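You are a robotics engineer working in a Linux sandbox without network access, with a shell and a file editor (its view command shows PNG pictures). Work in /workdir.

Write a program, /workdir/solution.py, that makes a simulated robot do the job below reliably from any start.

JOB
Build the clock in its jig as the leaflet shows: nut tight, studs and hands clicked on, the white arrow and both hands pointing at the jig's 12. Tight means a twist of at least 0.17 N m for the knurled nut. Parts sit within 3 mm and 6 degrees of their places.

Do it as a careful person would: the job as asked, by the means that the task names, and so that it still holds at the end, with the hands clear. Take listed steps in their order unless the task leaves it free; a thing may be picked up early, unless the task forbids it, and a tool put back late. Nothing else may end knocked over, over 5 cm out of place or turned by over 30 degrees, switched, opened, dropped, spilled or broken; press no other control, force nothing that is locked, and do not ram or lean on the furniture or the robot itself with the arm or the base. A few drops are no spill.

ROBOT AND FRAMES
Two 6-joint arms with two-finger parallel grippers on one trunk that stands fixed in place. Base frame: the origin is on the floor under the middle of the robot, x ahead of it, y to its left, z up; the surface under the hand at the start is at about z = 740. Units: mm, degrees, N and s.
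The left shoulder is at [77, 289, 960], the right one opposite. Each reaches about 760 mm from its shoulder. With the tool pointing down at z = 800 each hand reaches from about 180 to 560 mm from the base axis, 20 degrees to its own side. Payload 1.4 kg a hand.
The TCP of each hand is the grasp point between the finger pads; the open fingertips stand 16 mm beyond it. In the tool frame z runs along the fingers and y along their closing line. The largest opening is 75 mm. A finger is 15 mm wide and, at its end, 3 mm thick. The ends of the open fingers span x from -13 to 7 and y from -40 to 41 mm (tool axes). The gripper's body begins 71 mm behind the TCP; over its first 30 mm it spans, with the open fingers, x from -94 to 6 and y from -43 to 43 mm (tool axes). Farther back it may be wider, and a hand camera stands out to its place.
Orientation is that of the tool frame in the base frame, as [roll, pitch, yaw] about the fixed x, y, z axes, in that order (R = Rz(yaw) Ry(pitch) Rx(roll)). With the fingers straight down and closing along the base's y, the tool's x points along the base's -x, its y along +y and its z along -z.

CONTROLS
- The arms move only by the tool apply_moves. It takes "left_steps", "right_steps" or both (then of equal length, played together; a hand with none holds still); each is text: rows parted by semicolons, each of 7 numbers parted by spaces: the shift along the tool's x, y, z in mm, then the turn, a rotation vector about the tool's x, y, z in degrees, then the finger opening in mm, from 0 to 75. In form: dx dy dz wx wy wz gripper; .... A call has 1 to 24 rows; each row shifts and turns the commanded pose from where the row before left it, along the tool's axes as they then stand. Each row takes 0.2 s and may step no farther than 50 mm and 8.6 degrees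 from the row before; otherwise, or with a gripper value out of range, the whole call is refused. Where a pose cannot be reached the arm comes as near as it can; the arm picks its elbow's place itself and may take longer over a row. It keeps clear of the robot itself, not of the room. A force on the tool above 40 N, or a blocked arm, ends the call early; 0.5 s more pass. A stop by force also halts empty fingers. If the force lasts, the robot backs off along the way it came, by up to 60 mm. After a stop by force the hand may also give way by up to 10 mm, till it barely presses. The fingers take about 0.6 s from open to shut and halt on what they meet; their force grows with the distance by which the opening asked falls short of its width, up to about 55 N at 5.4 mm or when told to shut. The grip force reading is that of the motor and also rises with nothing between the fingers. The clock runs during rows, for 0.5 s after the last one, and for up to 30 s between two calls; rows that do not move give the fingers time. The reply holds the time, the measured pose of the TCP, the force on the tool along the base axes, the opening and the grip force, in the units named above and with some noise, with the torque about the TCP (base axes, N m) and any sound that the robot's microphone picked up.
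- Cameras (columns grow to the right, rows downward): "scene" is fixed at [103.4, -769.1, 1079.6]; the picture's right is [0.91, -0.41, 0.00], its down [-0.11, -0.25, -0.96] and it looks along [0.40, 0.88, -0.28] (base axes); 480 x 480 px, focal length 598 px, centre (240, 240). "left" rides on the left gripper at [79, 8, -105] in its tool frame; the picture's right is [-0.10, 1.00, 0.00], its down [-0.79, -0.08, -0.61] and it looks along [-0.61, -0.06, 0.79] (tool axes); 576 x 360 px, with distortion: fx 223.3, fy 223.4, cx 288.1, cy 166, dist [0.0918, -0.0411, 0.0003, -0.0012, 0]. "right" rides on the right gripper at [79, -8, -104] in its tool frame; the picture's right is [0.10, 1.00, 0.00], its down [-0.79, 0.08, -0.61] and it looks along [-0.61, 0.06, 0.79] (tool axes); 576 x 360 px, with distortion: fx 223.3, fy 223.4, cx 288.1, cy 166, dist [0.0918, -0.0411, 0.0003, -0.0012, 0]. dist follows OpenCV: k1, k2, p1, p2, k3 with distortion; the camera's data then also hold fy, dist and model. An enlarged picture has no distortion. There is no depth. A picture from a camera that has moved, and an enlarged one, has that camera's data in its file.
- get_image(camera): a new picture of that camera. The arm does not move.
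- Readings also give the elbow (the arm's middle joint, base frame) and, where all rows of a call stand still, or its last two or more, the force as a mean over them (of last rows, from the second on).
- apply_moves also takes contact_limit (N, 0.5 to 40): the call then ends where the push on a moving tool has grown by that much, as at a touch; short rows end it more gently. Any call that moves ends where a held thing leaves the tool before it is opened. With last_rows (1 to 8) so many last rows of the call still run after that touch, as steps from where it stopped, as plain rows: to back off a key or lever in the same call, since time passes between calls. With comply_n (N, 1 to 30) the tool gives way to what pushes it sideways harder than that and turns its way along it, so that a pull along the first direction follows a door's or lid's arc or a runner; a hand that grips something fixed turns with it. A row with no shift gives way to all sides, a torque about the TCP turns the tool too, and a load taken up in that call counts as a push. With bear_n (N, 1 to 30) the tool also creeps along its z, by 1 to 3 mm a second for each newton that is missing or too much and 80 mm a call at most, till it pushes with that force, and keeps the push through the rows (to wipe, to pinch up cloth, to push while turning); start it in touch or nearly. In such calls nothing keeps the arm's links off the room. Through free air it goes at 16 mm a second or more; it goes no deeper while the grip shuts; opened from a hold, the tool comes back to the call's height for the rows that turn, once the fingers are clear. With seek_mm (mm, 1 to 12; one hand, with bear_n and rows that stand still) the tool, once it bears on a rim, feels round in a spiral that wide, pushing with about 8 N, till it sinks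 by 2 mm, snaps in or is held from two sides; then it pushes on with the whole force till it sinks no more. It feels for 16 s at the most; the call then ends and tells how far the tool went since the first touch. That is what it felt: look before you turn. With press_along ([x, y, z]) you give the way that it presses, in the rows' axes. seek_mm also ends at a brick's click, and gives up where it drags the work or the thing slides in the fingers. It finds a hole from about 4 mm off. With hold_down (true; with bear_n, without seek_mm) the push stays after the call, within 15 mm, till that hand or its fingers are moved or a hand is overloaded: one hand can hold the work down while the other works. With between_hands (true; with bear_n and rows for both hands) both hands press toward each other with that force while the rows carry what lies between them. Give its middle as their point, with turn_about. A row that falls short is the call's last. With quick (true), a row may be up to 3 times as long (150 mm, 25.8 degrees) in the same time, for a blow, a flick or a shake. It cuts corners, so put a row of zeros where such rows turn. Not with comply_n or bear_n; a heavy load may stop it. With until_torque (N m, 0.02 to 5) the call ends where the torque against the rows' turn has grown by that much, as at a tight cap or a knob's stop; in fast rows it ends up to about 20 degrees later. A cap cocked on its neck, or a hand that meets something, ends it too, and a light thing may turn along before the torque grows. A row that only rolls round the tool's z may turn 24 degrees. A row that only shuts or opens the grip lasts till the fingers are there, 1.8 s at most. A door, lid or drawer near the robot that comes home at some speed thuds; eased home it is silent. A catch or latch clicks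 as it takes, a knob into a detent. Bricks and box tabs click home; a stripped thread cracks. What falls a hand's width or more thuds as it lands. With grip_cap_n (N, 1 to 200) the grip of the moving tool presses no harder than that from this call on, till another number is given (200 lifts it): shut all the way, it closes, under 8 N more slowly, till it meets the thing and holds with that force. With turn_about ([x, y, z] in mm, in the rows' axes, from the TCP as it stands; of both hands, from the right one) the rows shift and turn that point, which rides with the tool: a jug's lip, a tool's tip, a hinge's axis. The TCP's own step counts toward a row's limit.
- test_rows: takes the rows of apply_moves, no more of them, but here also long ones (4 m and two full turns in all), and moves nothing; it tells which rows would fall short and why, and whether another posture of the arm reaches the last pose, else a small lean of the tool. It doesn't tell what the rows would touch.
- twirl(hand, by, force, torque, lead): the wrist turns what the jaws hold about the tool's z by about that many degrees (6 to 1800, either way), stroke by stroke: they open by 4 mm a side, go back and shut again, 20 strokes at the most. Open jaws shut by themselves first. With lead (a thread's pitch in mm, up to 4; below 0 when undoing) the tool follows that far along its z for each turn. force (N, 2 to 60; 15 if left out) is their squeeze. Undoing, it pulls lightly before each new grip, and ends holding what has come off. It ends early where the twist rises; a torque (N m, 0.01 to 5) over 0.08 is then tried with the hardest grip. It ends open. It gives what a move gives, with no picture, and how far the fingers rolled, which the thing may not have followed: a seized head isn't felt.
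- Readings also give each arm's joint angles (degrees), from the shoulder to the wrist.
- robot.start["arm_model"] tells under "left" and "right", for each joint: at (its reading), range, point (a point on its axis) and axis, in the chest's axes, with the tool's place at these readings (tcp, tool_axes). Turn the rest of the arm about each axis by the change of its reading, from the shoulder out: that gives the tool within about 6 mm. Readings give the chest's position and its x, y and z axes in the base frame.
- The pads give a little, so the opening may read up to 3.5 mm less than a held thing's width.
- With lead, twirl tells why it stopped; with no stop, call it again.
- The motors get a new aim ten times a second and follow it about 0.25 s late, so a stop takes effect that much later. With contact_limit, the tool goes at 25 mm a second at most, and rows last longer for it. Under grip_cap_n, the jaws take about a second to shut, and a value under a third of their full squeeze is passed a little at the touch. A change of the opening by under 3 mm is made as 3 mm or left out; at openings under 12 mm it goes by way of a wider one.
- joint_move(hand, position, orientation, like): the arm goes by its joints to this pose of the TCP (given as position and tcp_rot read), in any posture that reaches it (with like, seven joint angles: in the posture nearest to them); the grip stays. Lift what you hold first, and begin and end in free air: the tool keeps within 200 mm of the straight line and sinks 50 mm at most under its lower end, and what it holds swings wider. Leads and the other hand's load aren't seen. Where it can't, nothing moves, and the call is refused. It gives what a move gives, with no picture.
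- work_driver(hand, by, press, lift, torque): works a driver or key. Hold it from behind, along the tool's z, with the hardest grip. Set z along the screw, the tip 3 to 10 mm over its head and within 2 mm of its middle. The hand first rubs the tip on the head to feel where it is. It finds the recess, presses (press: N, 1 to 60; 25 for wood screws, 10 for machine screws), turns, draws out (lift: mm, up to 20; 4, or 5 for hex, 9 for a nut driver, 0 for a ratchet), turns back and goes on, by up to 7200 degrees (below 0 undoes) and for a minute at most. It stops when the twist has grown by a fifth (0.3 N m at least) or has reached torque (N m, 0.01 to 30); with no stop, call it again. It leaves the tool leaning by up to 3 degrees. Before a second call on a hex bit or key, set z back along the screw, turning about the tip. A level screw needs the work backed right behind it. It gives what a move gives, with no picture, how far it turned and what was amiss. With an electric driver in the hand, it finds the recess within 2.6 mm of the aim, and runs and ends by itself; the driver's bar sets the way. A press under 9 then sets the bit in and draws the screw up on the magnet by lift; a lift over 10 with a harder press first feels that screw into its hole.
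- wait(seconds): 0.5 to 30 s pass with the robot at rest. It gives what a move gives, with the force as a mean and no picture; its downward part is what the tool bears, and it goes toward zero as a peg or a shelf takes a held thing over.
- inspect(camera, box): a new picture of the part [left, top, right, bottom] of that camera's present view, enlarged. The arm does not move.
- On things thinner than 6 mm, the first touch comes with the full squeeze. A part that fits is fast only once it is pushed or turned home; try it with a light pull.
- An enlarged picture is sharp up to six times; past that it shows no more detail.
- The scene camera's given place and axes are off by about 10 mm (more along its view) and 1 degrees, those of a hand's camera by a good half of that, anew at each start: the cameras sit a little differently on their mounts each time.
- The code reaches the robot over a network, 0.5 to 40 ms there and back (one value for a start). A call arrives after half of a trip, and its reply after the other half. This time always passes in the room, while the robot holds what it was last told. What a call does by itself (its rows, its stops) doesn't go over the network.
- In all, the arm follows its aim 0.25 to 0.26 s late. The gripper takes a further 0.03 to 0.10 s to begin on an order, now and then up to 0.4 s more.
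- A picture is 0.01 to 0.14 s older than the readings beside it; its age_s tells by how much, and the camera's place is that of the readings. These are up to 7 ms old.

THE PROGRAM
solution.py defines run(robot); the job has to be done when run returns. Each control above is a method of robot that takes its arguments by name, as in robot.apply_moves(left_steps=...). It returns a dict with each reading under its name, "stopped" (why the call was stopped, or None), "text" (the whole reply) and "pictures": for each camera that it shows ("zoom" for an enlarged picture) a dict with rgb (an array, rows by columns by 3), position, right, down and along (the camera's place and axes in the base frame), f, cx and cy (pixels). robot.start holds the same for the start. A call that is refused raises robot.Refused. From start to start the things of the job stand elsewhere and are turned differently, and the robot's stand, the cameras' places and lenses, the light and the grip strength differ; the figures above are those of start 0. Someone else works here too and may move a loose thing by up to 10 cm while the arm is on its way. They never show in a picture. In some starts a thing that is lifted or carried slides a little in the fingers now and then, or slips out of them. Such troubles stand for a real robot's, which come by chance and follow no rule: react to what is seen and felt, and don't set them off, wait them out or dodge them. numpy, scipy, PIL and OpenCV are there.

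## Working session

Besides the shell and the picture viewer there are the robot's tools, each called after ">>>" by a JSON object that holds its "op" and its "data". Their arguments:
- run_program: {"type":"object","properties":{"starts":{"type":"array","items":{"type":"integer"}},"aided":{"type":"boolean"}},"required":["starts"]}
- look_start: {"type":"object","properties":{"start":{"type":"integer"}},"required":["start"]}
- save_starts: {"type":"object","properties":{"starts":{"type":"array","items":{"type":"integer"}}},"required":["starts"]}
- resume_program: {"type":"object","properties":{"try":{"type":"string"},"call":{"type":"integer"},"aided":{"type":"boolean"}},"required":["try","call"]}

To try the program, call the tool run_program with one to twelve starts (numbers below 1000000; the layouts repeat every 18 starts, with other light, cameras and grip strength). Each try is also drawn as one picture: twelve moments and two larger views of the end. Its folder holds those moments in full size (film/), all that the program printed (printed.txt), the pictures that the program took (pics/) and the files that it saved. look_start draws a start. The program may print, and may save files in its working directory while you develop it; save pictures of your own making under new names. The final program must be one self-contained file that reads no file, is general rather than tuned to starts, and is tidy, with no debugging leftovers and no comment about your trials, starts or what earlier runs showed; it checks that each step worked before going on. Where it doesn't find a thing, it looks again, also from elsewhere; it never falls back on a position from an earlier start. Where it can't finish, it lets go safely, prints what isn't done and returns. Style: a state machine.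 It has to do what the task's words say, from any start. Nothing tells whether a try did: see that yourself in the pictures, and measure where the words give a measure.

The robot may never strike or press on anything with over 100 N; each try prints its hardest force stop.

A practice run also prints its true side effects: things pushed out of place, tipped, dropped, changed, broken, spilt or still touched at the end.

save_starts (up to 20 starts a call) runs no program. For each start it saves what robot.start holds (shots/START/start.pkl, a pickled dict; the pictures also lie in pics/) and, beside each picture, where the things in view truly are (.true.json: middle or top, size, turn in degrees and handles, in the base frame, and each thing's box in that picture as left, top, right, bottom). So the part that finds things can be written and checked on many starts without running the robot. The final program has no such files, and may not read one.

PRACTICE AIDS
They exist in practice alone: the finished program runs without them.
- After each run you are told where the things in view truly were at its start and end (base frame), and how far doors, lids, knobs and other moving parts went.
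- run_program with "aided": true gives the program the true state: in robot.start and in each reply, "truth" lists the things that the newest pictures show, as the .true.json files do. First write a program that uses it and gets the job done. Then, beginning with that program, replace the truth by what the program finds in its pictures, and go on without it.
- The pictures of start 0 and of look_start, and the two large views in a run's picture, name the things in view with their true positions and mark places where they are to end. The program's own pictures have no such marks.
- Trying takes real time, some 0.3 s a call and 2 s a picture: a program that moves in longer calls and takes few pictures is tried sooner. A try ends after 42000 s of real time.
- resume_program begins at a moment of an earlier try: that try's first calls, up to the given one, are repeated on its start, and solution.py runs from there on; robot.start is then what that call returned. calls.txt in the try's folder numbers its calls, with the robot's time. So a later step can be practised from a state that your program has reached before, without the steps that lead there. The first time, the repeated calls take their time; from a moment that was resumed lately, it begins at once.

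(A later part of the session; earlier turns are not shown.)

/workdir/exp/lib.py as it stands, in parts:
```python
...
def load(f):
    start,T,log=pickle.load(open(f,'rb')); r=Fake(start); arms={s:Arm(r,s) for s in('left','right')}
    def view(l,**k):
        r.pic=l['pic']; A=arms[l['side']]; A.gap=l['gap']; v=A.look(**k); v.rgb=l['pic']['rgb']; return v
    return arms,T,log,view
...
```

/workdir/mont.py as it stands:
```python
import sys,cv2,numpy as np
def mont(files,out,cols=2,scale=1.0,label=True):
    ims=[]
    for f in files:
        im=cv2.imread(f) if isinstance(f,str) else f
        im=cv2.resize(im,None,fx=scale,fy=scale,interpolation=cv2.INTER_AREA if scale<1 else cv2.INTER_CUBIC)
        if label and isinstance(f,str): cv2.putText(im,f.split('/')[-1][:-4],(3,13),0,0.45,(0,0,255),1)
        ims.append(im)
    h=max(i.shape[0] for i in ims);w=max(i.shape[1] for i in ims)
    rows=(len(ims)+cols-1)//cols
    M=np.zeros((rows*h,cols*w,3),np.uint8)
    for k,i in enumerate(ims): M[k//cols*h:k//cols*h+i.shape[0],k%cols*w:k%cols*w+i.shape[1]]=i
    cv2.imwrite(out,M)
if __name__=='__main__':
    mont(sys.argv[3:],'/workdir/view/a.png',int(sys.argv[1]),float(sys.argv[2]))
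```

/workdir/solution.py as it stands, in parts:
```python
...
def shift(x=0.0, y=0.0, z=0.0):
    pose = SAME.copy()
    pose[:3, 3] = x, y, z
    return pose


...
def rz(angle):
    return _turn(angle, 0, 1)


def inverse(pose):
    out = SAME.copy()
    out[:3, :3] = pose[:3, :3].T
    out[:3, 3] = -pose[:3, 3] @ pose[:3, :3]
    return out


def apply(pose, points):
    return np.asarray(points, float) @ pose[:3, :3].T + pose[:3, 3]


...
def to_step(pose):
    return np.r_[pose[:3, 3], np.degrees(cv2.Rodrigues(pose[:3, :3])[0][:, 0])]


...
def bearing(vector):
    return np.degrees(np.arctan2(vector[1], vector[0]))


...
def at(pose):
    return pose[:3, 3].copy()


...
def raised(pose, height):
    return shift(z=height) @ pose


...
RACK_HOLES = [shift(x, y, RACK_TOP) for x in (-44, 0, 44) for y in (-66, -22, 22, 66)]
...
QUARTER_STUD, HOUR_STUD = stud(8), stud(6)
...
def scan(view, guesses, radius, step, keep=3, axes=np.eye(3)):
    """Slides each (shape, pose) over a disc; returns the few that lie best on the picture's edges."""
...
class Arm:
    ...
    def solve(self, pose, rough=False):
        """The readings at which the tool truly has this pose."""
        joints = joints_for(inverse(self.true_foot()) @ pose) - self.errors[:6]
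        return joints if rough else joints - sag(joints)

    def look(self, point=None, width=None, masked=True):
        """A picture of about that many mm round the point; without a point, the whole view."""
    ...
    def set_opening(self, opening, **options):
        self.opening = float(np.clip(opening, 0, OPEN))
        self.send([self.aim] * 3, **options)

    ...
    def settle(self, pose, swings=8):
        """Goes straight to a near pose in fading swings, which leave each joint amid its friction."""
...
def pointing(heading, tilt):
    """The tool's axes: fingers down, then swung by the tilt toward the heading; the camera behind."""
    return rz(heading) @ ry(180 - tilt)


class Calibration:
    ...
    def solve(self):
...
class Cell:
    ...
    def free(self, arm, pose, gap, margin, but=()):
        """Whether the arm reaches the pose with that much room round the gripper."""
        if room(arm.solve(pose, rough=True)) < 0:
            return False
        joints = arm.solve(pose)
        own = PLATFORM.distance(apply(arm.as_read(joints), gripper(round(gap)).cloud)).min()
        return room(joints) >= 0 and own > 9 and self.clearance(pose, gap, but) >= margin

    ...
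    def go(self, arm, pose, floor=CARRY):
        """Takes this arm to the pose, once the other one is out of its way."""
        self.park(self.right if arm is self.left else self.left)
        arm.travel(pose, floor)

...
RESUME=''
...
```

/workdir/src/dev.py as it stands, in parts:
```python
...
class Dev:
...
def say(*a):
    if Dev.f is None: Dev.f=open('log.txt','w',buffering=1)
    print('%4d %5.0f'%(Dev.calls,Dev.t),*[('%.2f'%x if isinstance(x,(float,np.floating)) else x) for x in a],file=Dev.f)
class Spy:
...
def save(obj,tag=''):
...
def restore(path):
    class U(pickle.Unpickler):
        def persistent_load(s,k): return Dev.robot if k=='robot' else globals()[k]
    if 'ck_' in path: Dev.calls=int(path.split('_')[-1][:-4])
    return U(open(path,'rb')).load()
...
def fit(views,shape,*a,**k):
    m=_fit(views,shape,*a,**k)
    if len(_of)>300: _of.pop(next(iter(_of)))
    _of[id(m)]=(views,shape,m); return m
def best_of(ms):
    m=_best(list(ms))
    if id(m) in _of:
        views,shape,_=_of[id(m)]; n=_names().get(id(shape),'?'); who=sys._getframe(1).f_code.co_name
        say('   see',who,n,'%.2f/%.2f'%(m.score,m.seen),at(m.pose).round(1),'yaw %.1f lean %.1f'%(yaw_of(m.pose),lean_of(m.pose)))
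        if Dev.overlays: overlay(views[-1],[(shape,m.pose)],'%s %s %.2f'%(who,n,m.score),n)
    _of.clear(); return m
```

```bash
cd /workdir; cat src/calib.py src/cell.py src/dev.py; cat build.sh; cat exp/e7.py; ls runs exp
```

```text
# ---------------------------------------------------------------- calibration

Sighting = collections.namedtuple('Sighting', 'arm joints name seen weight')


def pointing(heading, tilt):
    """The tool's axes: fingers down, then swung by the tilt toward the heading; the camera behind."""
    return rz(heading) @ ry(180 - tilt)


class Calibration:
    """Finds the errors of both arms, and the places of the landmarks, from pictures of them."""

    def __init__(self, arms):
        self.arms, self.places, self.sightings = arms, {}, []

    def add(self, view, name, match):
        """A sighting of a landmark, or of the fingers if it has no name."""
        lever = np.eye(6)
        lever[:3, 3:] = np.radians(np.cross(np.eye(3), at(match.pose) - at(view.eye))).T
        wobble = np.diag(np.square([0.3] * 3 + [0.1] * 3)) * (1 if name else 0.01)
        doubt = np.linalg.inv(match.information + 1e-4 * np.eye(6)) + lever @ wobble @ lever.T
        weight = np.linalg.cholesky(np.linalg.inv(doubt)).T @ np.kron(np.eye(2), match.pose[:3, :3])
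        self.sightings.append(Sighting(view.arm, view.joints, name, inverse(view.eye) @ match.pose, weight))

    def misfit(self, sighting):
        arm = sighting.arm
        place = inverse(arm.pose(sighting.joints)) @ self.places[sighting.name] if sighting.name else np.eye(4)
        return sighting.weight @ to_step(inverse(arm.true_mount() @ sighting.seen) @ place)

    def solve(self):
        places, split = dict(self.places), len(self.arms) * len(ERROR_SPREAD)

        def residuals(values):
            for arm, errors in zip(self.arms, np.split(values[:split], len(self.arms))):
                arm.errors = errors.copy()
            for name, (x, y, yaw) in zip(places, values[split:].reshape(-1, 3)):
                self.places[name] = places[name] @ shift(x, y) @ rz(yaw)
            return np.concatenate([arm.errors / ERROR_SPREAD for arm in self.arms]
                                  + [self.misfit(sighting) for sighting in self.sightings])

        values = np.concatenate([arm.errors for arm in self.arms] + [np.zeros(3 * len(places))])
        now = residuals(values)
        rates = np.array([residuals(values + step) - now for step in 0.01 * np.eye(len(values))]).T / 0.01
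        trust = np.ones(len(now))
        for _ in range(8):
            values = values - np.linalg.lstsq(rates * trust[:, None], now * trust, rcond=None)[0]
            now = residuals(values)
            trust[split:] = np.repeat((1 + np.square(now[split:]).reshape(-1, 6).sum(axis=1) / 30) ** -0.5, 6)

    def agreeing(self, arm):
        return sum(s.arm is arm and np.linalg.norm(self.misfit(s)) < 9 for s in self.sightings)


# ---------------------------------------------------------------- the table and what stands on it

CARRY = TABLE + 95          # above everything that stands on the table

Landmark = collections.namedtuple('Landmark', 'shape height yaws usual')
LANDMARKS = {
    'tray': Landmark(TRAY, 0, range(-28, 29, 4), (400, -100)),
    'jig': Landmark(JIG, 0, range(0, 360, 6), (500, 190)),
    'face': Landmark(FACE, STAND_TOP, range(0, 30, 5), (460, 510)),
    'leaflet': Landmark(LEAFLET, 0, range(-24, 25, 3), (700, 200)),
}


class Cell:
    """Both arms, and where everything was last seen."""

    def __init__(self, robot):
        self.left, self.right = self.arms = [Arm(robot, side) for side in ('left', 'right')]
        self.calibration = Calibration(self.arms)
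        self.places, self.parts = {}, []

    def things(self, but=()):
        return ([(LANDMARKS[name].shape, pose) for name, pose in self.places.items() if name not in but]
                + [(part.shape, part.pose) for part in self.parts if part not in but])

    def clearance(self, pose, gap, but=()):
        """The least distance between the gripper at this pose and anything else."""
        shape = gripper(round(gap))
        points = apply(pose, shape.cloud)
        least = points[:, 2].min() - TABLE
        for thing, place in self.things(but):
            local = apply(inverse(place), points)
            local = local[np.linalg.norm(local - thing.middle, axis=1) < thing.radius + 30]
            if len(local):
                inside = shape.distance(apply(inverse(pose) @ place, thing.cloud)).min()
                least = min(least, min(inside, thing.distance(local).min()) - 15 * (thing is LEAFLET))
        return least

    def free(self, arm, pose, gap, margin, but=()):
        """Whether the arm reaches the pose with that much room round the gripper."""
        if room(arm.solve(pose, rough=True)) < 0:
            return False
        joints = arm.solve(pose)
        own = PLATFORM.distance(apply(arm.as_read(joints), gripper(round(gap)).cloud)).min()
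        return room(joints) >= 0 and own > 9 and self.clearance(pose, gap, but) >= margin

    def park(self, arm):
        rest = shift(230, 470 * arm.outward, 990) @ pointing(45 * arm.outward, 0)
        if np.linalg.norm(at(arm.pose()) - at(rest)) > 60:
            arm.travel(rest, CARRY + 40)

    def go(self, arm, pose, floor=CARRY):
        """Takes this arm to the pose, once the other one is out of its way."""
        self.park(self.right if arm is self.left else self.left)
        arm.travel(pose, floor)

    def vantage(self, arm, point, distance, turn=0, tilt=0, roll=0):
        """Takes the arm to where its camera faces the point, as nearly as it can from the given side."""
        straight = bearing(point - at(arm.foot))
        changes = itertools.product(range(-120, 121, 15), range(-30, 51, 5), range(0, 241, 40))
        for more_turn, more_tilt, farther in sorted(changes, key=lambda c: abs(c[0]) / 2 + abs(c[1]) + c[2] / 4):
            axes = pointing(straight + turn + more_turn, tilt + more_tilt) @ rx(roll)
            pose = shift(*point) @ axes @ shift(*(np.array([0.4, 0, -0.92]) * (distance + farther) - at(arm.mount)))
            if pose[2, 3] > CARRY + 10 and self.free(arm, pose, OPEN, 20):
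                return self.go(arm, pose)
        raise Trouble(f'the {arm.side} camera has no view of {np.round(point)}')

    def sight_fingers(self, arm):
        for x, y in ((330, 330), (380, 150), (300, 430)):
            self.go(arm, shift(x, y * arm.outward, CARRY + 60) @ pointing(0, 0))
            view = arm.look(apply(arm.pose(), [7, 0, 0]), 85, masked=False)
            guesses = [(OPEN_FINGERS, shift(*view.eye[:3, 2] * depth) @ view.tool) for depth in range(-21, 22, 3)]
            match = best_of(fit([view], *guess, ERROR_SPREAD[6:12], (10, 7, 5, 3, 2, 2))
                            for guess in scan(view, guesses, 20, 1, axes=view.eye))
            if match.score > 0.62:
                self.calibration.add(view, None, match)
                return self.calibration.solve()
        raise Trouble(f'the {arm.side} camera does not make out its fingers')

    def discover(self, arm, name):
        """Looks over the table, from one place after another, till the landmark shows."""
        shape, height, yaws, usual = LANDMARKS[name]
        for x, y, turn in ((0, 0, 0), (-60, -130, 20), (-60, 130, -20), (90, 0, 50), (0, -300, 0), (0, 300, 0)):
            spot = shift(usual[0] + x, usual[1] + y, TABLE + height)
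            self.vantage(arm, at(spot), 430, turn, 20 * (shape is LEAFLET))
            view = arm.look()
            spread = [20, 20, 3, 0.5, 0.5, 5] if shape is LEAFLET else [20, 20, 15, 4, 4, 5]
            match = best_of(fit([view], *guess, spread, (10, 8, 6, 5, 4, 3, 2, 2))
                            for guess in scan(view, [(shape, spot @ rz(yaw)) for yaw in yaws], 200, 8, 10))
            view = arm.look(apply(match.pose, shape.middle), 2.1 * shape.radius)
            match = best_of(fit([view], shape, match.pose @ rz(yaw), spread, (12, 10, 8, 6, 4, 3, 2, 2))
                            for yaw in range(0, 360, 90 if shape is JIG else 360))
            if match.score > 0.55 and match.seen > 0.6:
                self.places[name] = shift(*at(match.pose)[:2], TABLE + height) @ rz(yaw_of(match.pose))
                if shape is not LEAFLET:
                    self.calibration.places[name] = self.places[name]
                    self.adopt(view, name, match)
                return
        raise Trouble(f'the {name} is nowhere to be seen')

    def adopt(self, view, name, match):
        self.calibration.add(view, name, match)
        self.calibration.solve()
        self.places.update(self.calibration.places)

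    def sight(self, arm, name, *side):
        """One more picture of a landmark, to calibrate the arm by."""
        shape, place = LANDMARKS[name].shape, self.places[name]
        middle = apply(place, shape.middle / 2)
        self.vantage(arm, middle, *side)
        view = arm.look(middle, 250)
        guesses = scan(view, [(shape, place @ rz(yaw)) for yaw in (-4, -2, 0, 2, 4)], 45, 3) + [(shape, place)]
        match = best_of(fit([view], *guess, [10, 10, 10, 3, 3, 3], (12, 10, 8, 6, 4, 3, 2, 2)) for guess in guesses)
        if match.score > 0.55 and match.seen > 0.5:
            self.adopt(view, name, match)

    def survey(self):
        """Finds the landmarks and calibrates both arms on them."""
        left, right = self.arms
        self.calibration = Calibration(self.arms)
        for arm in self.arms:
            arm.anchor()
        self.sight_fingers(left)
        self.discover(left, 'jig')
        self.sight(left, 'jig', 330, 40, 10)
        self.discover(left, 'face')
        self.discover(left, 'leaflet')
        for side in ((230, 80, 0, 10), (280, -30, -15, -10), (220, -70, 25, 0)):
            self.sight(left, 'face', *side)
        for side in ((230, -90, 5, 10), (220, -20, 30, -10), (300, 10, -15, 0), (230, 90, 15, 0)):
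            self.sight(left, 'jig', *side)
        self.discover(left, 'tray')
        for side in ((240, 60, 10, 0), (240, -50, 20, 0)):
            self.sight(left, 'tray', *side)
        self.sight_fingers(right)
        self.discover(right, 'tray')
        for side in ((300, 50, 10, 0), (230, 100, 5, 10), (260, 20, -20, -10), (220, -30, 25, 0), (230, -95, 10, 0)):
            self.sight(right, 'tray', *side)
        for side in ((260, -40, 20, 0), (260, 40, 20, 0)):
            self.sight(right, 'jig', *side)
        for arm in self.arms:
            if self.calibration.agreeing(arm) < 6:
                raise Trouble(f'the pictures of the {arm.side} camera do not agree')


# ================================================================ DEV HARNESS (not part of the final program)
import os, pickle, sys, time, traceback
cv2.setNumThreads(1)
try:
    import ctypes, glob as _g
    for _l in _g.glob(os.path.dirname(np.__file__)+'/../numpy.libs/libscipy_openblas*'): ctypes.CDLL(_l).scipy_openblas_set_num_threads64_(1)
except Exception as e: print(e)
np.set_printoptions(precision=2, suppress=True, linewidth=200)
class Dev:
    calls=0; t=0; pics=0; f=None; robot=None; t0=time.time(); overlays=True
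def say(*a):
    if Dev.f is None: Dev.f=open('log.txt','w',buffering=1)
    print('%4d %5.0f'%(Dev.calls,Dev.t),*[('%.2f'%x if isinstance(x,(float,np.floating)) else x) for x in a],file=Dev.f)
class Spy:
    def __init__(s,robot): s.r=robot; s.start=robot.start; s.Refused=robot.Refused; Dev.robot=s
    def __getattr__(s,name):
        def call(**k):
            Dev.calls+=1; r=getattr(s.r,name)(**k); Dev.t=r.get('t',Dev.t); Dev.last=r
            if name not in('inspect','get_image'):
                extra=[l for l in r['text'].split('\n') if l.strip() and not l.startswith(('left_','right_','t:','chest'))]
                if extra: say('   >>',name,' | '.join(extra)[:400])
            return r
        return call
def _names(): return {id(v):k for k,v in globals().items() if isinstance(v,Shape) or type(v).__name__=='Kind'}
def save(obj,tag=''):
    N=_names(); 
    class P(pickle.Pickler):
        def persistent_id(s,o):
            if o is Dev.robot: return 'robot'
            if isinstance(o,type) and globals().get(o.__name__) is o and o.__module__==Spy.__module__: return o.__name__
            return N.get(id(o))
    with open('ck_%d.pkl'%Dev.calls,'wb') as f: P(f).dump(obj)
    say('== checkpoint',tag,'real %.0f cpu %.0f'%(time.time()-Dev.t0,time.process_time()))
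def restore(path):
    class U(pickle.Unpickler):
        def persistent_load(s,k): return Dev.robot if k=='robot' else globals()[k]
    if 'ck_' in path: Dev.calls=int(path.split('_')[-1][:-4])
    return U(open(path,'rb')).load()
_vinit=View.__init__
def _vi(s,arm,picture): _vinit(s,arm,picture); s.rgb=picture['rgb']; s.call=Dev.calls
View.__init__=_vi
def overlay(v,items,text='',name=''):
    im=v.rgb[:,:,::-1].copy(); im[cv2.Canny(v.clear*255,1,2)>0]=(0,160,0)
    for (sh,T),col in zip(items,itertools.cycle([(255,0,255),(0,0,255),(0,255,0)])):
        im[v.index(v.project(v.outline(sh,T)[0]))]=col
    cv2.putText(im,'%d %s'%(v.call,text),(4,350),0,.55,(0,0,255),1); os.makedirs('o',exist_ok=True)
    cv2.imwrite('o/%04d%s.jpg'%(v.call,name),im,[cv2.IMWRITE_JPEG_QUALITY,93,cv2.IMWRITE_JPEG_SAMPLING_FACTOR,cv2.IMWRITE_JPEG_SAMPLING_FACTOR_444])
_fit,_best=fit,best_of; _of={}
def fit(views,shape,*a,**k):
    m=_fit(views,shape,*a,**k)
    if len(_of)>300: _of.pop(next(iter(_of)))
    _of[id(m)]=(views,shape,m); return m
def best_of(ms):
    m=_best(list(ms))
    if id(m) in _of:
        views,shape,_=_of[id(m)]; n=_names().get(id(shape),'?'); who=sys._getframe(1).f_code.co_name
        say('   see',who,n,'%.2f/%.2f'%(m.score,m.seen),at(m.pose).round(1),'yaw %.1f lean %.1f'%(yaw_of(m.pose),lean_of(m.pose)))
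        if Dev.overlays: overlay(views[-1],[(shape,m.pose)],'%s %s %.2f'%(who,n,m.score),n)
    _of.clear(); return m
#!/bin/bash
# build.sh final | build.sh exp/file.py [checkpoint]
cd /workdir
for p in $(cat src/ORDER); do cat src/$p.py; done > solution.py
if [ "$1" != final ]; then cat src/dev.py >> solution.py; echo "RESUME='${2:+/workdir/$2}'" >> solution.py; cat $1 >> solution.py; fi
python3 -m py_compile solution.py && (python3 -m pyflakes solution.py 2>/dev/null; wc -l solution.py)
def run(robot):
    cell=Cell(Spy(robot)); cell.survey(); save(cell,'survey')
    say([round(float(np.linalg.norm(cell.calibration.misfit(s))),1) for s in cell.calibration.sightings]); [say(a.errors) for a in cell.arms]
exp:
X11.pkl
a1.py
a2.py
a3.py
a4.py
a5.py
a6.py
a7.py
b1.py
b2.py
b3.py
b4.py
cal010.pkl
e1.py
e2.py
e3.py
e4.py
e5.py
e6.py
e7.py
lib.py

runs:
002_start3
003_start0
004_start0
004_start11
004_start4
005_start11
006_start11
007_start11
007_start8
008_start11
009_start15
010_start20
010_start21
010_start24
010_start27
010_start31
010_start32
010_start34
010_start35
011_start11
011_start2
```

View /workdir/start0/pics/000_scene.png

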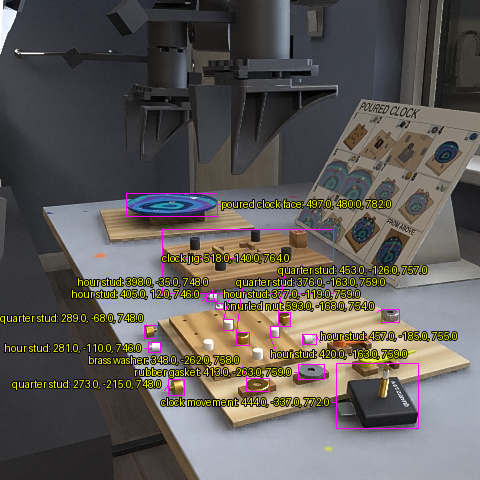

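View /workdir/start0/pics/000_left.png

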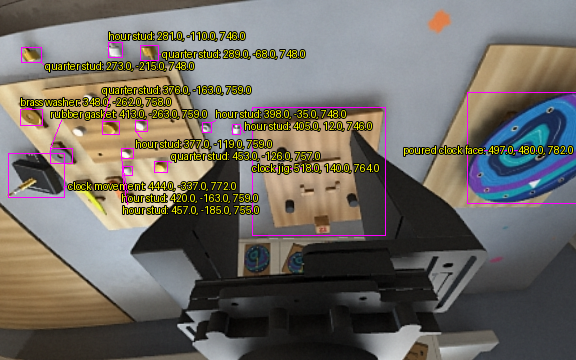

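```bash
cd /workdir; grep -v ">>" runs/011_start11/log.txt | tail -40; grep ">>" runs/011_start11/log.txt | cut -c1-400| head -3; cat exp/lib.py; python3 - <<'E'
import json,glob
for s in (11,2):
    T={}
    for f in glob.glob(f'shots/{s}/pics/*.true.json'):
        d=json.load(open(f))
        for t in (d if isinstance(d,list) else d.get('things',d)):
            T[json.dumps({k:v for k,v in t.items() if k!='box'})]=1
    print(s)
    for k in sorted(T): print(k)
E
```

```text
   5     8    see sight_fingers OPEN_FINGERS 0.74/0.63 [327.6 329.8 895.9] yaw 179.7 lean 178.7
   7    11    see discover JIG 0.80/0.91 [415.2 116.5 740.7] yaw 2.9 lean 3.6
   8    11    see discover JIG 0.77/0.90 [414.8 116.5 741. ] yaw 2.9 lean 3.7
  10    15    see sight JIG 0.80/0.77 [398.1 141.9 740.7] yaw 2.8 lean 1.5
  12    19    see discover FACE 0.84/0.77 [354.8 512.1 783.2] yaw -2.0 lean 0.3
  13    19    see discover FACE 0.92/0.73 [354.8 511.7 783.2] yaw -2.1 lean 0.4
  15    22    see discover LEAFLET 0.54/0.71 [595.6 146.  741.5] yaw -1.8 lean 0.2
  16    22    see discover LEAFLET 0.61/0.71 [593.8 144.5 743.8] yaw -1.7 lean 0.3
  19    30    see sight FACE 0.90/0.79 [351.7 510.  780.2] yaw -1.9 lean 0.6
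  21    34    see sight FACE 0.92/0.88 [351.4 513.2 778.5] yaw -1.9 lean 0.1
  23    38    see sight FACE 0.86/0.86 [351.  515.1 778.9] yaw -1.9 lean 0.1
  25    42    see sight JIG 0.72/0.81 [394.4 148.6 739.5] yaw 0.5 lean 0.1
  27    46    see sight JIG 0.73/0.82 [395.5 148.  741.2] yaw 0.5 lean 0.1
  29    50    see sight JIG 0.79/0.86 [394.2 150.6 740. ] yaw 0.8 lean 0.2
  31    54    see sight JIG 0.71/0.79 [393.7 148.5 741.1] yaw 0.4 lean 0.5
  33    59    see discover TRAY 0.73/0.92 [ 260.5 -148.4  742.2] yaw 1.7 lean 0.5
  34    59    see discover TRAY 0.70/0.90 [ 260.3 -148.3  742.6] yaw 1.7 lean 0.5
  36    63    see sight TRAY 0.66/0.58 [ 261.7 -150.9  741.4] yaw 1.7 lean 0.2
  38    68    see sight TRAY 0.62/0.75 [ 264.  -146.7  740.2] yaw 2.3 lean 0.1
  42    80    see sight_fingers OPEN_FINGERS 0.75/0.66 [ 331.6 -327.5  900.2] yaw 179.5 lean 179.7
  44    83    see discover TRAY 0.75/0.66 [ 264.4 -156.   736.7] yaw 3.0 lean 1.2
  45    83    see discover TRAY 0.70/0.63 [ 264.5 -156.3  737. ] yaw 3.1 lean 1.3
  47    87    see sight TRAY 0.74/0.61 [ 271.  -150.8  739.6] yaw 2.1 lean 0.7
  49    89    see sight TRAY 0.67/0.61 [ 268.5 -149.2  740.8] yaw 2.5 lean 0.3
  51    94    see sight TRAY 0.61/0.67 [ 262.7 -151.1  741.9] yaw 2.0 lean 0.1
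  53    97    see sight TRAY 0.45/0.77 [ 264.1 -150.5  739.7] yaw 2.1 lean 0.3
  55   100    see sight TRAY 0.72/0.67 [ 264.9 -149.5  739.7] yaw 1.9 lean 0.3
  57   104    see sight JIG 0.83/0.83 [400.6 146.3 738.8] yaw 1.0 lean 0.5
  59   109    see sight JIG 0.76/0.85 [399.  147.2 740.4] yaw 0.5 lean 0.2
  59   109 == checkpoint survey real 97 cpu 9
  59   109 [3.0, 3.7, 1.0, 1.5, 4.0, 1.9, 2.7, 3.9, 2.4, 4.6, 2.7, 2.5, 5.1, 7.1, 2.4, 1.0, 2.8, 1.4, 2.7, 1.8, 2.2, 1.8]
  59   109 [-0.2   0.57  0.34  3.   -3.07  2.42 -1.04 -0.51  4.12 -0.71  0.21 -0.37  3.66 -1.59  0.78 -0.22 -1.02]
  59   109 [ 0.8   0.14  0.36 -0.28  0.54  1.97 -1.57 -2.12 -1.43 -0.64  0.29  0.24 -3.66  1.59  2.29  0.04 -0.76]
   3     5    >> apply_moves right joints allow a turn about the tool's z of: [120.0, -120.0]
   4     8    >> apply_moves left joints allow a turn about the tool's z of: [120.0, -130.0]
   6    11    >> apply_moves left joints allow a turn about the tool's z of: [120.0, -120.0]
import sys,pickle,glob,time,os
os.environ['OMP_NUM_THREADS']=os.environ['OPENBLAS_NUM_THREADS']='1'
sys.path.insert(0,'/workdir')
from mont import mont
for part in open('/workdir/src/ORDER').read().split(): exec(compile(open(f'/workdir/src/{part}.py').read(),f'/workdir/src/{part}.py','exec'))
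np.set_printoptions(precision=2,suppress=True,linewidth=200)
class Fake:
    def __init__(s,start): s.start=start
    def inspect(s,**k): return {'pictures':{'zoom':s.pic}}
def load(f):
    start,T,log=pickle.load(open(f,'rb')); r=Fake(start); arms={s:Arm(r,s) for s in('left','right')}
    def view(l,**k):
        r.pic=l['pic']; A=arms[l['side']]; A.gap=l['gap']; v=A.look(**k); v.rgb=l['pic']['rgb']; return v
    return arms,T,log,view
def draw(v,items,up=1,gamma=1,text=''):
    rgb=v.rgb if hasattr(v,'rgb') else cv2.cvtColor(v.lab,cv2.COLOR_Lab2RGB)*255
    im=(255*(rgb[:,:,::-1]/255)**gamma).astype(np.uint8); im[cv2.Canny(v.clear*255,1,2)>0]=(0,160,0)
    im=cv2.resize(im,None,fx=up,fy=up,interpolation=cv2.INTER_CUBIC)
    for (sh,T),col in zip(items,itertools.cycle([(255,0,255)])):
        for u in v.project(v.outline(sh,T)[0]):
            x,y=np.round((u+.5)*up-.5).astype(int)
            if 0<=x<im.shape[1] and 0<=y<im.shape[0]: im[y,x]=col
    cv2.putText(im,text,(4,16),0,.55,(0,0,255),1)
    return im
11
{"name": "brass washer", "centre": [248.0, -278.0, 758.0], "size": [24.0, 23.0, 2.0], "yaw": -89.0, "tilt": 0, "foot_top_z": [757.0, 759.0]}
{"name": "clock jig", "centre": [418.0, 140.0, 764.0], "size": [200.0, 240.0, 48.0], "yaw": -90.0, "tilt": 0, "foot_top_z": [740.0, 788.0]}
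{"name": "clock movement", "centre": [440.0, -55.0, 777.0], "size": [56.0, 72.0, 56.0], "yaw": -9.0, "tilt": 0, "foot_top_z": [749.0, 805.0]}
{"name": "hour stud", "centre": [192.0, 46.0, 746.0], "size": [12.0, 12.0, 15.0], "yaw": 169.0, "tilt": 92, "foot_top_z": [740.0, 752.0]}
{"name": "hour stud", "centre": [272.0, -133.0, 759.0], "size": [12.0, 12.0, 15.0], "yaw": -89.0, "tilt": 0, "foot_top_z": [751.0, 767.0]}
{"name": "hour stud", "centre": [274.0, 19.0, 746.0], "size": [12.0, 12.0, 15.0], "yaw": -139.0, "tilt": 92, "foot_top_z": [740.0, 752.0]}
{"name": "hour stud", "centre": [290.0, -27.0, 746.0], "size": [12.0, 12.0, 15.0], "yaw": 146.0, "tilt": 92, "foot_top_z": [737.0, 755.0]}
{"name": "hour stud", "centre": [317.0, -176.0, 759.0], "size": [12.0, 12.0, 15.0], "yaw": -89.0, "tilt": 0, "foot_top_z": [751.0, 767.0]}
{"name": "hour stud", "centre": [318.0, -220.0, 759.0], "size": [12.0, 12.0, 15.0], "yaw": -89.0, "tilt": 0, "foot_top_z": [751.0, 767.0]}
{"name": "knurled nut", "centre": [415.0, -147.0, 754.0], "size": [22.0, 21.0, 10.0], "yaw": -13.0, "tilt": 0, "foot_top_z": [749.0, 759.0]}
{"name": "poured clock face", "centre": [369.0, 503.0, 782.0], "size": [200.0, 200.0, 6.0], "yaw": -93.0, "tilt": 0, "foot_top_z": [779.0, 785.0]}
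{"name": "quarter stud", "centre": [193.0, -254.0, 748.0], "size": [16.0, 16.0, 15.0], "yaw": 29.0, "tilt": 0, "foot_top_z": [740.0, 755.0]}
{"name": "quarter stud", "centre": [200.0, -62.0, 757.0], "size": [16.0, 16.0, 15.0], "yaw": -65.0, "tilt": 0, "foot_top_z": [749.0, 764.0]}
{"name": "quarter stud", "centre": [273.0, -177.0, 759.0], "size": [16.0, 16.0, 15.0], "yaw": -89.0, "tilt": 0, "foot_top_z": [751.0, 767.0]}
{"name": "quarter stud", "centre": [316.0, -132.0, 759.0], "size": [16.0, 16.0, 15.0], "yaw": -89.0, "tilt": 0, "foot_top_z": [751.0, 767.0]}
{"name": "rubber gasket", "centre": [313.0, -276.0, 759.0], "size": [28.0, 27.0, 4.0], "yaw": -89.0, "tilt": 0, "foot_top_z": [757.0, 761.0]}
2
{"name": "brass washer", "centre": [436.0, -224.0, 758.0], "size": [24.0, 23.0, 2.0], "yaw": -89.0, "tilt": 0, "foot_top_z": [757.0, 759.0]}
{"name": "clock jig", "centre": [618.0, 190.0, 764.0], "size": [200.0, 240.0, 48.0], "yaw": -90.0, "tilt": 0, "foot_top_z": [740.0, 788.0]}
{"name": "clock movement", "centre": [643.0, -68.0, 777.0], "size": [56.0, 72.0, 56.0], "yaw": 95.0, "tilt": 0, "foot_top_z": [749.0, 805.0]}
{"name": "hour stud", "centre": [378.0, -85.0, 746.0], "size": [12.0, 12.0, 15.0], "yaw": 168.0, "tilt": 92, "foot_top_z": [738.0, 754.0]}
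{"name": "hour stud", "centre": [460.0, -79.0, 759.0], "size": [12.0, 12.0, 15.0], "yaw": -89.0, "tilt": 0, "foot_top_z": [751.0, 767.0]}
{"name": "hour stud", "centre": [506.0, -166.0, 759.0], "size": [12.0, 12.0, 15.0], "yaw": -89.0, "tilt": 0, "foot_top_z": [751.0, 767.0]}
{"name": "hour stud", "centre": [532.0, 40.0, 746.0], "size": [12.0, 12.0, 15.0], "yaw": 98.0, "tilt": 92, "foot_top_z": [740.0, 752.0]}
{"name": "hour stud", "centre": [541.0, -120.0, 755.0], "size": [12.0, 12.0, 15.0], "yaw": -26.0, "tilt": 92, "foot_top_z": [749.0, 761.0]}
{"name": "hour stud", "centre": [577.0, 53.0, 746.0], "size": [12.0, 12.0, 15.0], "yaw": 90.0, "tilt": 92, "foot_top_z": [740.0, 752.0]}
{"name": "knurled nut", "centre": [618.0, -127.0, 754.0], "size": [22.0, 21.0, 10.0], "yaw": -92.0, "tilt": 0, "foot_top_z": [749.0, 759.0]}
{"name": "poured clock face", "centre": [565.0, 448.0, 782.0], "size": [200.0, 200.0, 6.0], "yaw": -63.0, "tilt": 0, "foot_top_z": [779.0, 785.0]}
{"name": "quarter stud", "centre": [376.0, -180.0, 748.0], "size": [16.0, 16.0, 15.0], "yaw": 94.0, "tilt": 92, "foot_top_z": [738.0, 757.0]}
{"name": "quarter stud", "centre": [384.0, 54.0, 748.0], "size": [16.0, 16.0, 15.0], "yaw": 173.0, "tilt": 0, "foot_top_z": [740.0, 755.0]}
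{"name": "quarter stud", "centre": [461.0, -123.0, 759.0], "size": [16.0, 16.0, 15.0], "yaw": -89.0, "tilt": 0, "foot_top_z": [751.0, 767.0]}
{"name": "quarter stud", "centre": [504.0, -78.0, 759.0], "size": [16.0, 16.0, 15.0], "yaw": -89.0, "tilt": 0, "foot_top_z": [751.0, 767.0]}
{"name": "rubber gasket", "centre": [501.0, -222.0, 759.0], "size": [28.0, 27.0, 4.0], "yaw": -89.0, "tilt": 0, "foot_top_z": [757.0, 761.0]}
```

```bash
cd /workdir; sed -i "s/not l.startswith(('left_','right_','t:','chest'))/not l.startswith(('left_','right_','t:','chest')) and 'joints allow a turn' not in l/" src/dev.py
sed -i 's|cat \$1 >> solution.py; fi|cat exp/h.py $1 >> solution.py; fi|' build.sh
cat > exp/h.py <<'E'

def pinch(point, heading, tilt):
    tip = np.interp(tilt, [-33, 0, 50], [-4, 1.5, 7])
    pose = shift(*point) @ pointing(heading, tilt) @ shift(-tip, 0, -16)
    return raised(pose, point[2] - apply(pose, [(7, 0, 16), (-4, 0, 16)])[:, 2].min())
def st(arm,tag,goal=None):
    e=to_step(inverse(goal)@arm.pose()) if goal is not None else np.zeros(6)
    say(tag,'err',at(arm.pose())-at(goal) if goal is not None else at(arm.pose()),'rot',e[3:],'F',arm.force,'gap %.1f'%arm.gap,'lag',arm.aim-arm.joints)
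def reach(arm,pose,tol=(1,1.2),n=5,tag='reach'):
    for i in range(n):
        arm.settle(pose); st(arm,tag,pose); e=at(arm.pose())-at(pose)
        if np.hypot(*e[:2])<tol[0] and abs(e[2])<tol[1]: break
def locate(arm,shape,guess,radius,spread,yaws=(0,)):
    view=arm.look(apply(guess,shape.middle),2.2*shape.radius+2*radius)
    gs=scan(view,[(shape,guess@rz(y)) for y in yaws],radius,max(.5,radius/16))+[(shape,guess)]
    return best_of(fit([view],*g,spread,(10,7,5,3,2,2)) for g in gs)
def in_hand(arm,shape,held,spread=(2,.3,2,.5,5,.5)):
    tool=arm.pose(); guess=tool@held
    view=arm.look(apply(guess,shape.middle),2.2*shape.radius+10); tool=view.tool; guess=tool@held
    gs=scan(view,[(shape,guess)],5,.5,axes=view.eye)+[(shape,guess)]
    m=best_of(fit([view],*g,spread,(10,7,5,3,2,2),axes=tool) for g in gs)
    new=inverse(tool)@m.pose; say('in hand',at(new),'change',at(new)-at(held),to_step(new@inverse(held))[3:]); return new
def rough(cell,p,jig):
    return np.array(p,float)+np.r_[apply(cell.places['jig'],[10,0,0])[:2]-jig,0]
E
cat > exp/f1.py <<'E'
def run(robot):
    r=Spy(robot); cell=restore(RESUME); L=cell.left
    hole=cell.places['tray']@RACK_HOLES[6]; say(at(hole))
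    guess=hole; h=bearing(at(hole)-at(L.foot))+50; t=15
    g=pinch(at(guess)+[0,0,2],h,t); say(cell.free(L,g,30,0),L.solve(g))
    L.opening=36
    cell.go(L,raised(g,90)); st(L,'above',raised(g,90))
    reach(L,raised(g,18),n=2)
    m=locate(L,HOUR_STUD,guess,6,[3,3,1,.5,.5,.01])
    g=pinch(at(m.pose)+[0,0,2],h,t); reach(L,g)
    m=locate(L,HOUR_STUD,m.pose,3,[3,3,1,.5,.5,.01])
    L.set_opening(0,grip_cap_n=30); st(L,'shut',g); say(Dev.last['left_gripper_force'])
    held=inverse(L.pose())@m.pose; held=in_hand(L,HOUR_STUD,held)
    reach(L,raised(g,20),n=1); held=in_hand(L,HOUR_STUD,held)
    save((cell,held,m.pose,h,t),'lifted')
    goal=raised(m.pose,8)@inverse(held)
    for i in range(8): reach(L,goal,n=1)
    held=in_hand(L,HOUR_STUD,held)
E
./build.sh exp/f1.py runs/011_start11/ck_59.pkl
```

```text
945 solution.py
```

>>> {"op": "resume_program", "data": {"try": "011_start11", "call": 59}}

```text
start 11: the program ran to its end; ended at 166 s after 25 calls; force stops 0; side effects: ck stud is still touched; picture: runs/012_start11/film.png
truly, at the start (base frame, mm): clock jig middle [418.0, 140.0, 764.0], turned -90.0 degrees; clock movement middle [440.0, -55.0, 777.0], turned -9.0 degrees; rubber gasket middle [313.0, -276.0, 759.0], turned -89.0 degrees; poured clock face middle [369.0, 503.0, 782.0], turned -93.0 degrees; brass washer middle [248.0, -278.0, 758.0], turned -89.0 degrees; knurled nut middle [415.0, -147.0, 754.0], turned -13.0 degrees; quarter stud middle [200.0, -62.0, 757.0], turned -65.0 degrees; hour stud middle [272.0, -133.0, 759.0], turned -89.0 degrees; hour stud middle [317.0, -176.0, 759.0], turned -89.0 degrees; quarter stud middle [193.0, -254.0, 748.0], turned 29.0 degrees; hour stud middle [290.0, -27.0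, 746.0], turned 146.0 degrees; hour stud middle [192.0, 46.0, 746.0], turned 169.0 degrees; quarter stud middle [273.0, -177.0, 759.0], turned -89.0 degrees; hour stud middle [318.0, -220.0, 759.0], turned -89.0 degrees; hour stud middle [274.0, 19.0, 746.0], turned -139.0 degrees; quarter stud middle [316.0, -132.0, 759.0], turned -89.0 degrees
truly, at the end (base frame, mm): clock jig middle [418.0, 140.0, 764.0], turned -90.0 degrees; clock movement middle [440.0, -55.0, 777.0], turned -8.0 degrees; rubber gasket middle [313.0, -277.0, 759.0], turned -89.0 degrees; poured clock face middle [369.0, 503.0, 782.0], turned -93.0 degrees; brass washer middle [248.0, -278.0, 758.0], turned -89.0 degrees; knurled nut middle [415.0, -147.0, 754.0], turned -13.0 degrees; quarter stud middle [200.0, -63.0, 757.0], turned -65.0 degrees; hour stud middle [271.0, -132.0, 768.0], turned -106.0 degrees; hour stud middle [317.0, -176.0, 759.0], turned -89.0 degrees; quarter stud middle [193.0, -254.0, 748.0], turned 29.0 degrees; hour stud middle [290.0, -27.0, 746.0], turned 146.0 degrees; hour stud middle [192.0, 46.0, 746.0], turned 169.0 degrees; quarter stud middle [273.0, -178.0, 759.0], turned -89.0 degrees; hour stud middle [318.0, -220.0, 759.0], turned -89.0 degrees; hour stud middle [274.0, 19.0, 746.0], turned -139.0 degrees; quarter stud middle [316.0, -132.0, 759.0], turned -89.0 degrees
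```

```bash
cd /workdir; cat runs/012_start11/log.txt; ls runs/012_start11; tail -3 runs/012_start11/calls.txt | cut -c1-200; python3 mont.py 3 1 runs/012_start11/o/*
```

```text
  59     0 [ 263.53 -128.96  757.  ]
  59     0 False [-64.92  51.54  75.04  39.38  -7.75 -52.08]
  63   125 above err [-0.63  3.76  3.72] rot [0.07 0.68 0.1 ] F [-2.02  3.6  -0.58] gap 36.0 lag [-0.33  0.68 -0.33 -0.69 -0.62 -0.36]
  64   130 reach err [ 0.55  0.55 -0.05] rot [-0.01  0.03 -0.04] F [ 1.3 -2.   0.2] gap 36.0 lag [-0.1   0.04 -0.08  0.05 -0.03 -0.05]
  65   130    see locate HOUR_STUD 0.36/1.00 [ 261.3 -126.9  757. ] yaw 1.9 lean 0.0
  66   133 reach err [0.3 0.9 1.5] rot [ 0.19  0.   -0.05] F [0.5 0.3 0.3] gap 36.0 lag [-0.18  0.48 -0.55  0.27 -0.16 -0.17]
  67   135 reach err [0.18 2.2  0.47] rot [-0.21  0.41 -0.16] F [0.6 0.4 0.2] gap 36.0 lag [-0.32  0.33 -0.28 -0.41 -0.23 -0.08]
  68   137 reach err [-1.6   0.81  0.23] rot [-0.16  0.4   0.04] F [ 0.   1.4 -0.2] gap 36.0 lag [-0.12  0.48 -0.56 -0.28 -0.23 -0.09]
  69   140 reach err [-0.   -3.    1.16] rot [0.39 0.03 0.34] F [ 1.  -1.8  0.9] gap 36.0 lag [-0.02  0.43 -0.21  0.09 -0.28 -0.41]
  70   142 reach err [ 0.31 -2.8   2.98] rot [ 0.55 -0.68  0.39] F [ 0.7 -1.2  0. ] gap 36.0 lag [ 0.18  0.84 -0.4   0.43  0.19 -0.37]
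  71   142    see locate HOUR_STUD 0.39/1.00 [ 261.6 -127.   756.6] yaw 1.9 lean 0.0
  72   144 shut err [ 0.5 -1.6  2.9] rot [ 0.31 -0.65  0.59] F [-0.35  0.84  0.44] gap 10.5 lag [ 0.16  0.85 -0.42  0.23  0.32 -0.56]
  72   144 29.50
  73   144    see in_hand HOUR_STUD 0.26/0.54 [ 261.6 -128.4  756.3] yaw 2.0 lean 1.0
  73   144 in hand [ 5.41 -0.01 21.74] change [-0.15 -1.52 -0.19] [ 0.    1.11 -0.  ]
  74   147 reach err [-1.6   3.57 -4.86] rot [-0.11 -0.22  0.77] F [-0.7  0.4 -0.7] gap 10.5 lag [ 0.19  0.57 -1.32  0.79  0.27 -0.59]
  75   147    see in_hand HOUR_STUD 0.29/0.52 [ 259.6 -123.4  769.2] yaw 1.9 lean 0.5
  75   147 in hand [ 4.95 -0.03 21.49] change [-0.45 -0.03 -0.26] [-0.01 -1.47  0.  ]
  75   147 == checkpoint lifted real 97 cpu 1
  76   150 reach err [ 0.61 -1.66  3.26] rot [ 0.33 -0.69  0.6 ] F [ 0.3  0.9 -0.6] gap 10.5 lag [ 0.22  0.98 -0.73  0.44  0.34 -0.52]
  77   152 reach err [ 0.55 -1.51  0.87] rot [ 0.29 -0.9   0.52] F [-1.2  2.3  0.7] gap 10.5 lag [ 0.29  0.85 -0.6   0.55  0.54 -0.39]
  78   154 reach err [-0.24 -1.22  1.18] rot [ 0.36 -0.69  0.7 ] F [-0.1  0.2 -0.5] gap 10.5 lag [ 0.31  0.74 -0.18  0.13  0.34 -0.52]
  79   156 reach err [ 0.55 -1.27 -1.08] rot [ 0.52 -0.9   0.61] F [ 1.1 -1.1  0.4] gap 10.5 lag [ 0.3   0.63 -0.36  0.7   0.39 -0.5 ]
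  80   159 reach err [ 0.06  0.66 -2.63] rot [ 0.26 -0.78  0.71] F [ 1.3 -2.4  0.5] gap 10.5 lag [ 0.29  0.4  -0.46  0.75  0.47 -0.55]
  81   161 reach err [-0.55  2.13 -1.39] rot [-0.06 -0.58  0.6 ] F [-0.2  0.6 -0.3] gap 10.5 lag [ 0.27  0.48 -0.67  0.5   0.53 -0.4 ]
  82   164 reach err [ 0.13 -0.01  0.94] rot [ 0.26 -0.68  0.7 ] F [ 0.3 -0.7  0.1] gap 10.5 lag [ 0.23  0.68 -0.69  0.65  0.38 -0.59]
  83   166 reach err [ 0.04  0.6  -0.17] rot [ 0.04 -0.58  0.6 ] F [-0.3  3.8 -0.2] gap 10.5 lag [ 0.22  0.56 -0.59  0.43  0.46 -0.46]
  84   166    see in_hand HOUR_STUD 0.33/0.54 [ 262.7 -126.6  763.7] yaw 1.4 lean 1.8
  84   166 in hand [ 4.67  0.04 21.85] change [-0.29  0.08  0.36] [-0.02 -1.17  0.01]
calls.txt
ck_75.pkl
film
film.png
log.txt
o
pics
printed.txt
solution.py
82 163.5 s apply_moves
83 165.8 s apply_moves
84 165.8 s inspect
```

View /workdir/view/a.png

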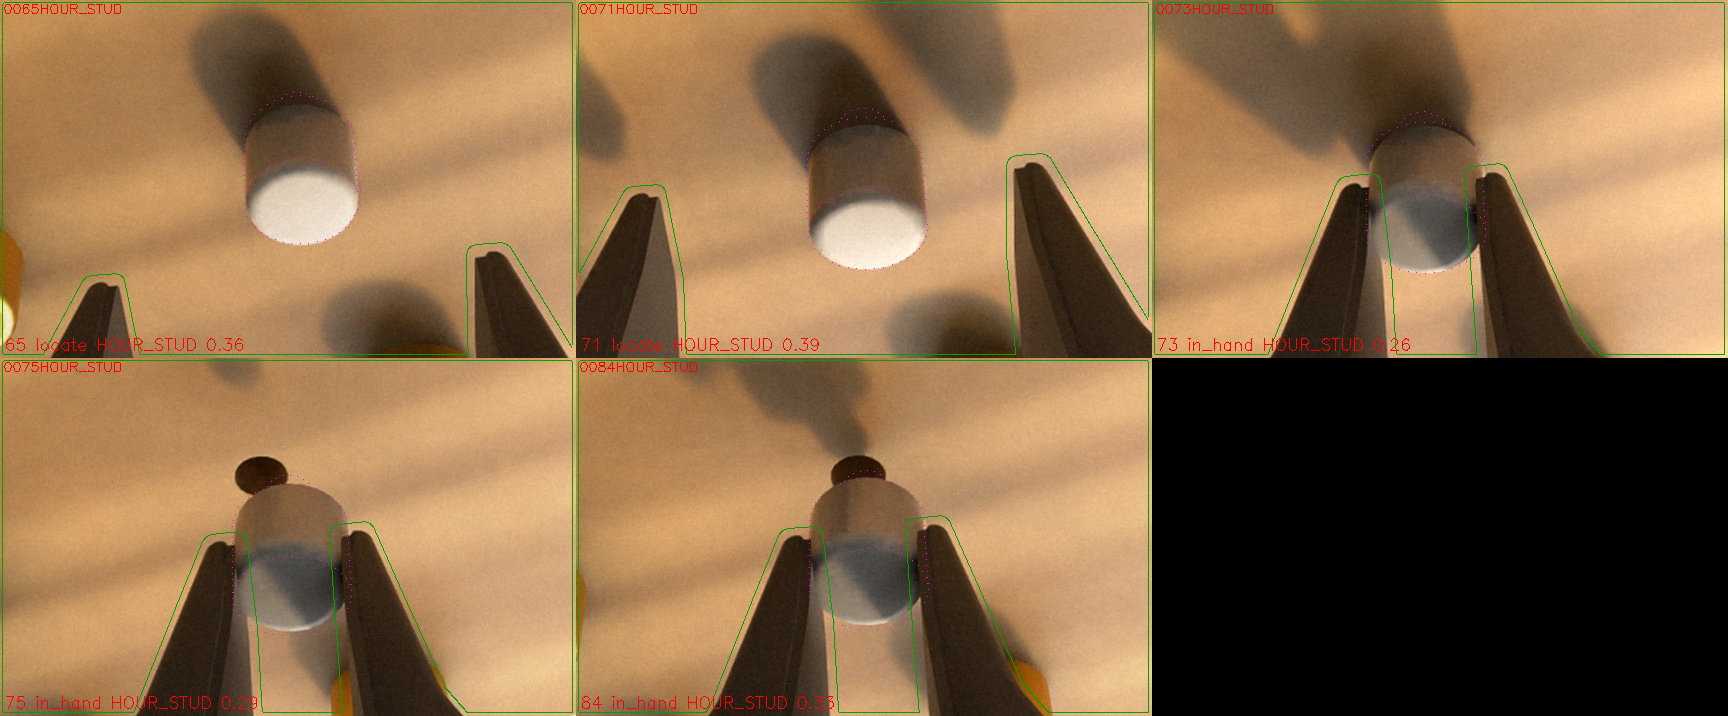

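```bash
cd /workdir; cat exp/e5.py | head -70; ls runs/009_start15; head -c 5000 runs/009_start15/printed.txt
```

```text
def run(robot):
    import os
    t0=time.time(); x=np.eye(4)
    for i in range(20000): fk('left',np.ones(6))
    print('cpu',time.time()-t0,os.cpu_count(),os.getcwd())
    A=Arm(robot,'right'); log=[]; rng=np.random.default_rng(1); out=open('tests.txt','w')
    A.goto(ik('right',np.array([330,-200,900.]),tool(0,0)))
    def test(path):
        p,R=fk('right',A.cmd); rows=[]
        for p2,R2 in path:
            rows.append(' '.join('%.3f'%v for v in [*(R.T@(p2-p)),*Rot.from_matrix(R.T@R2).as_rotvec(degrees=True),30])); p,R=np.array(p2,float),R2
        r=robot.test_rows(right_steps=';'.join(rows)); return r['text']
    for y in (-230,-70):
        for h,t in ((0,0),(60,0),(90,0),(120,0),(90,-25),(90,45),(0,-25),(-60,0),(150,20)):
            for x in (240,200,170,150):
                q=ik('right',np.array([x,y,762.]),tool(h,t))
                print(x,y,h,t,q.round(),test([(np.array([280,y,820.]),tool(h,t)),(np.array([x,y,762.]),tool(h,t))]),file=out)
    pics=[]
    for p,R in (([380,-50,900],tool(150,30)),([400,0,850],tool(150,45)),([300,-50,1000],tool(150,10))):
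        q=ik('right',np.array(p,float),R)
        if ok(q):
            A.goto(q); pics.append(robot.inspect(camera='right',box=[0,0,576,360])['pictures']['zoom']); print({k:v for k,v in pics[-1].items() if k!='rgb'})
            break
    amp=np.array([.7,1.2,-.9,1.6,1.4,1.4]); F=np.array([.3,.9,.5,.75,.5,.5])
    for k,(p,R) in enumerate((([430,-330,850.],tool(30,0)),([630,-400,850.],tool(-12,30)))):
        p=np.array(p); q0=ik('right',p,R); A.goto(q0); up=ik('right',p+[0,0,10],R)-q0; sg=np.sign(up)
        for scheme in 'ABCDEF':
            for i in range(16):
                d=rng.normal(0,1,3)*(i>=8); q=ik('right',p+d,R); e=q-sg*F
                rows={'A':[q+sg*(F+1.2),e],'B':[q+sg*(F+1.2),q+sg*(F+1.2),e,e],'C':[q+sg*(F+1.5),q+sg*(F+1.5),e+sg,e+sg*.5,e],
                      'D':[q+amp*(-1)**j*(1-j/8) for j in range(9)],'E':[q+F*[1,1,-1,1,1,1]*(-1)**j*(3-j/8) for j in range(19)]+[q],
                      'F':[q+up*1.5+sg*F,q+up*1.5+sg*F,e+up*.75,e]}[scheme]
                A.rows(rows); log.append((k,scheme,i,p+d,q,{k:v for k,v in A.r.items() if k.startswith('right')}))
    pickle.dump((log,pics),open('log.pkl','wb')); print('real',time.time()-t0,A.r['t'])
calls.txt
film
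film.png
log.pkl
pics
printed.txt
solution.py
tests.txt
cpu 0.7104849815368652 2 /workdir/runs/009_start15
{'position': array([ 388.1,  -94.1, 1090.6]), 'right': array([-0.4199, -0.9073, -0.0213]), 'down': array([-0.6239,  0.2714,  0.7328]), 'along': array([-0.6591,  0.321 , -0.6801]), 'f': 213.0, 'cx': 282.9, 'cy': 160.3, 'age_s': 0.068}
real 185.35861682891846 396.0
```

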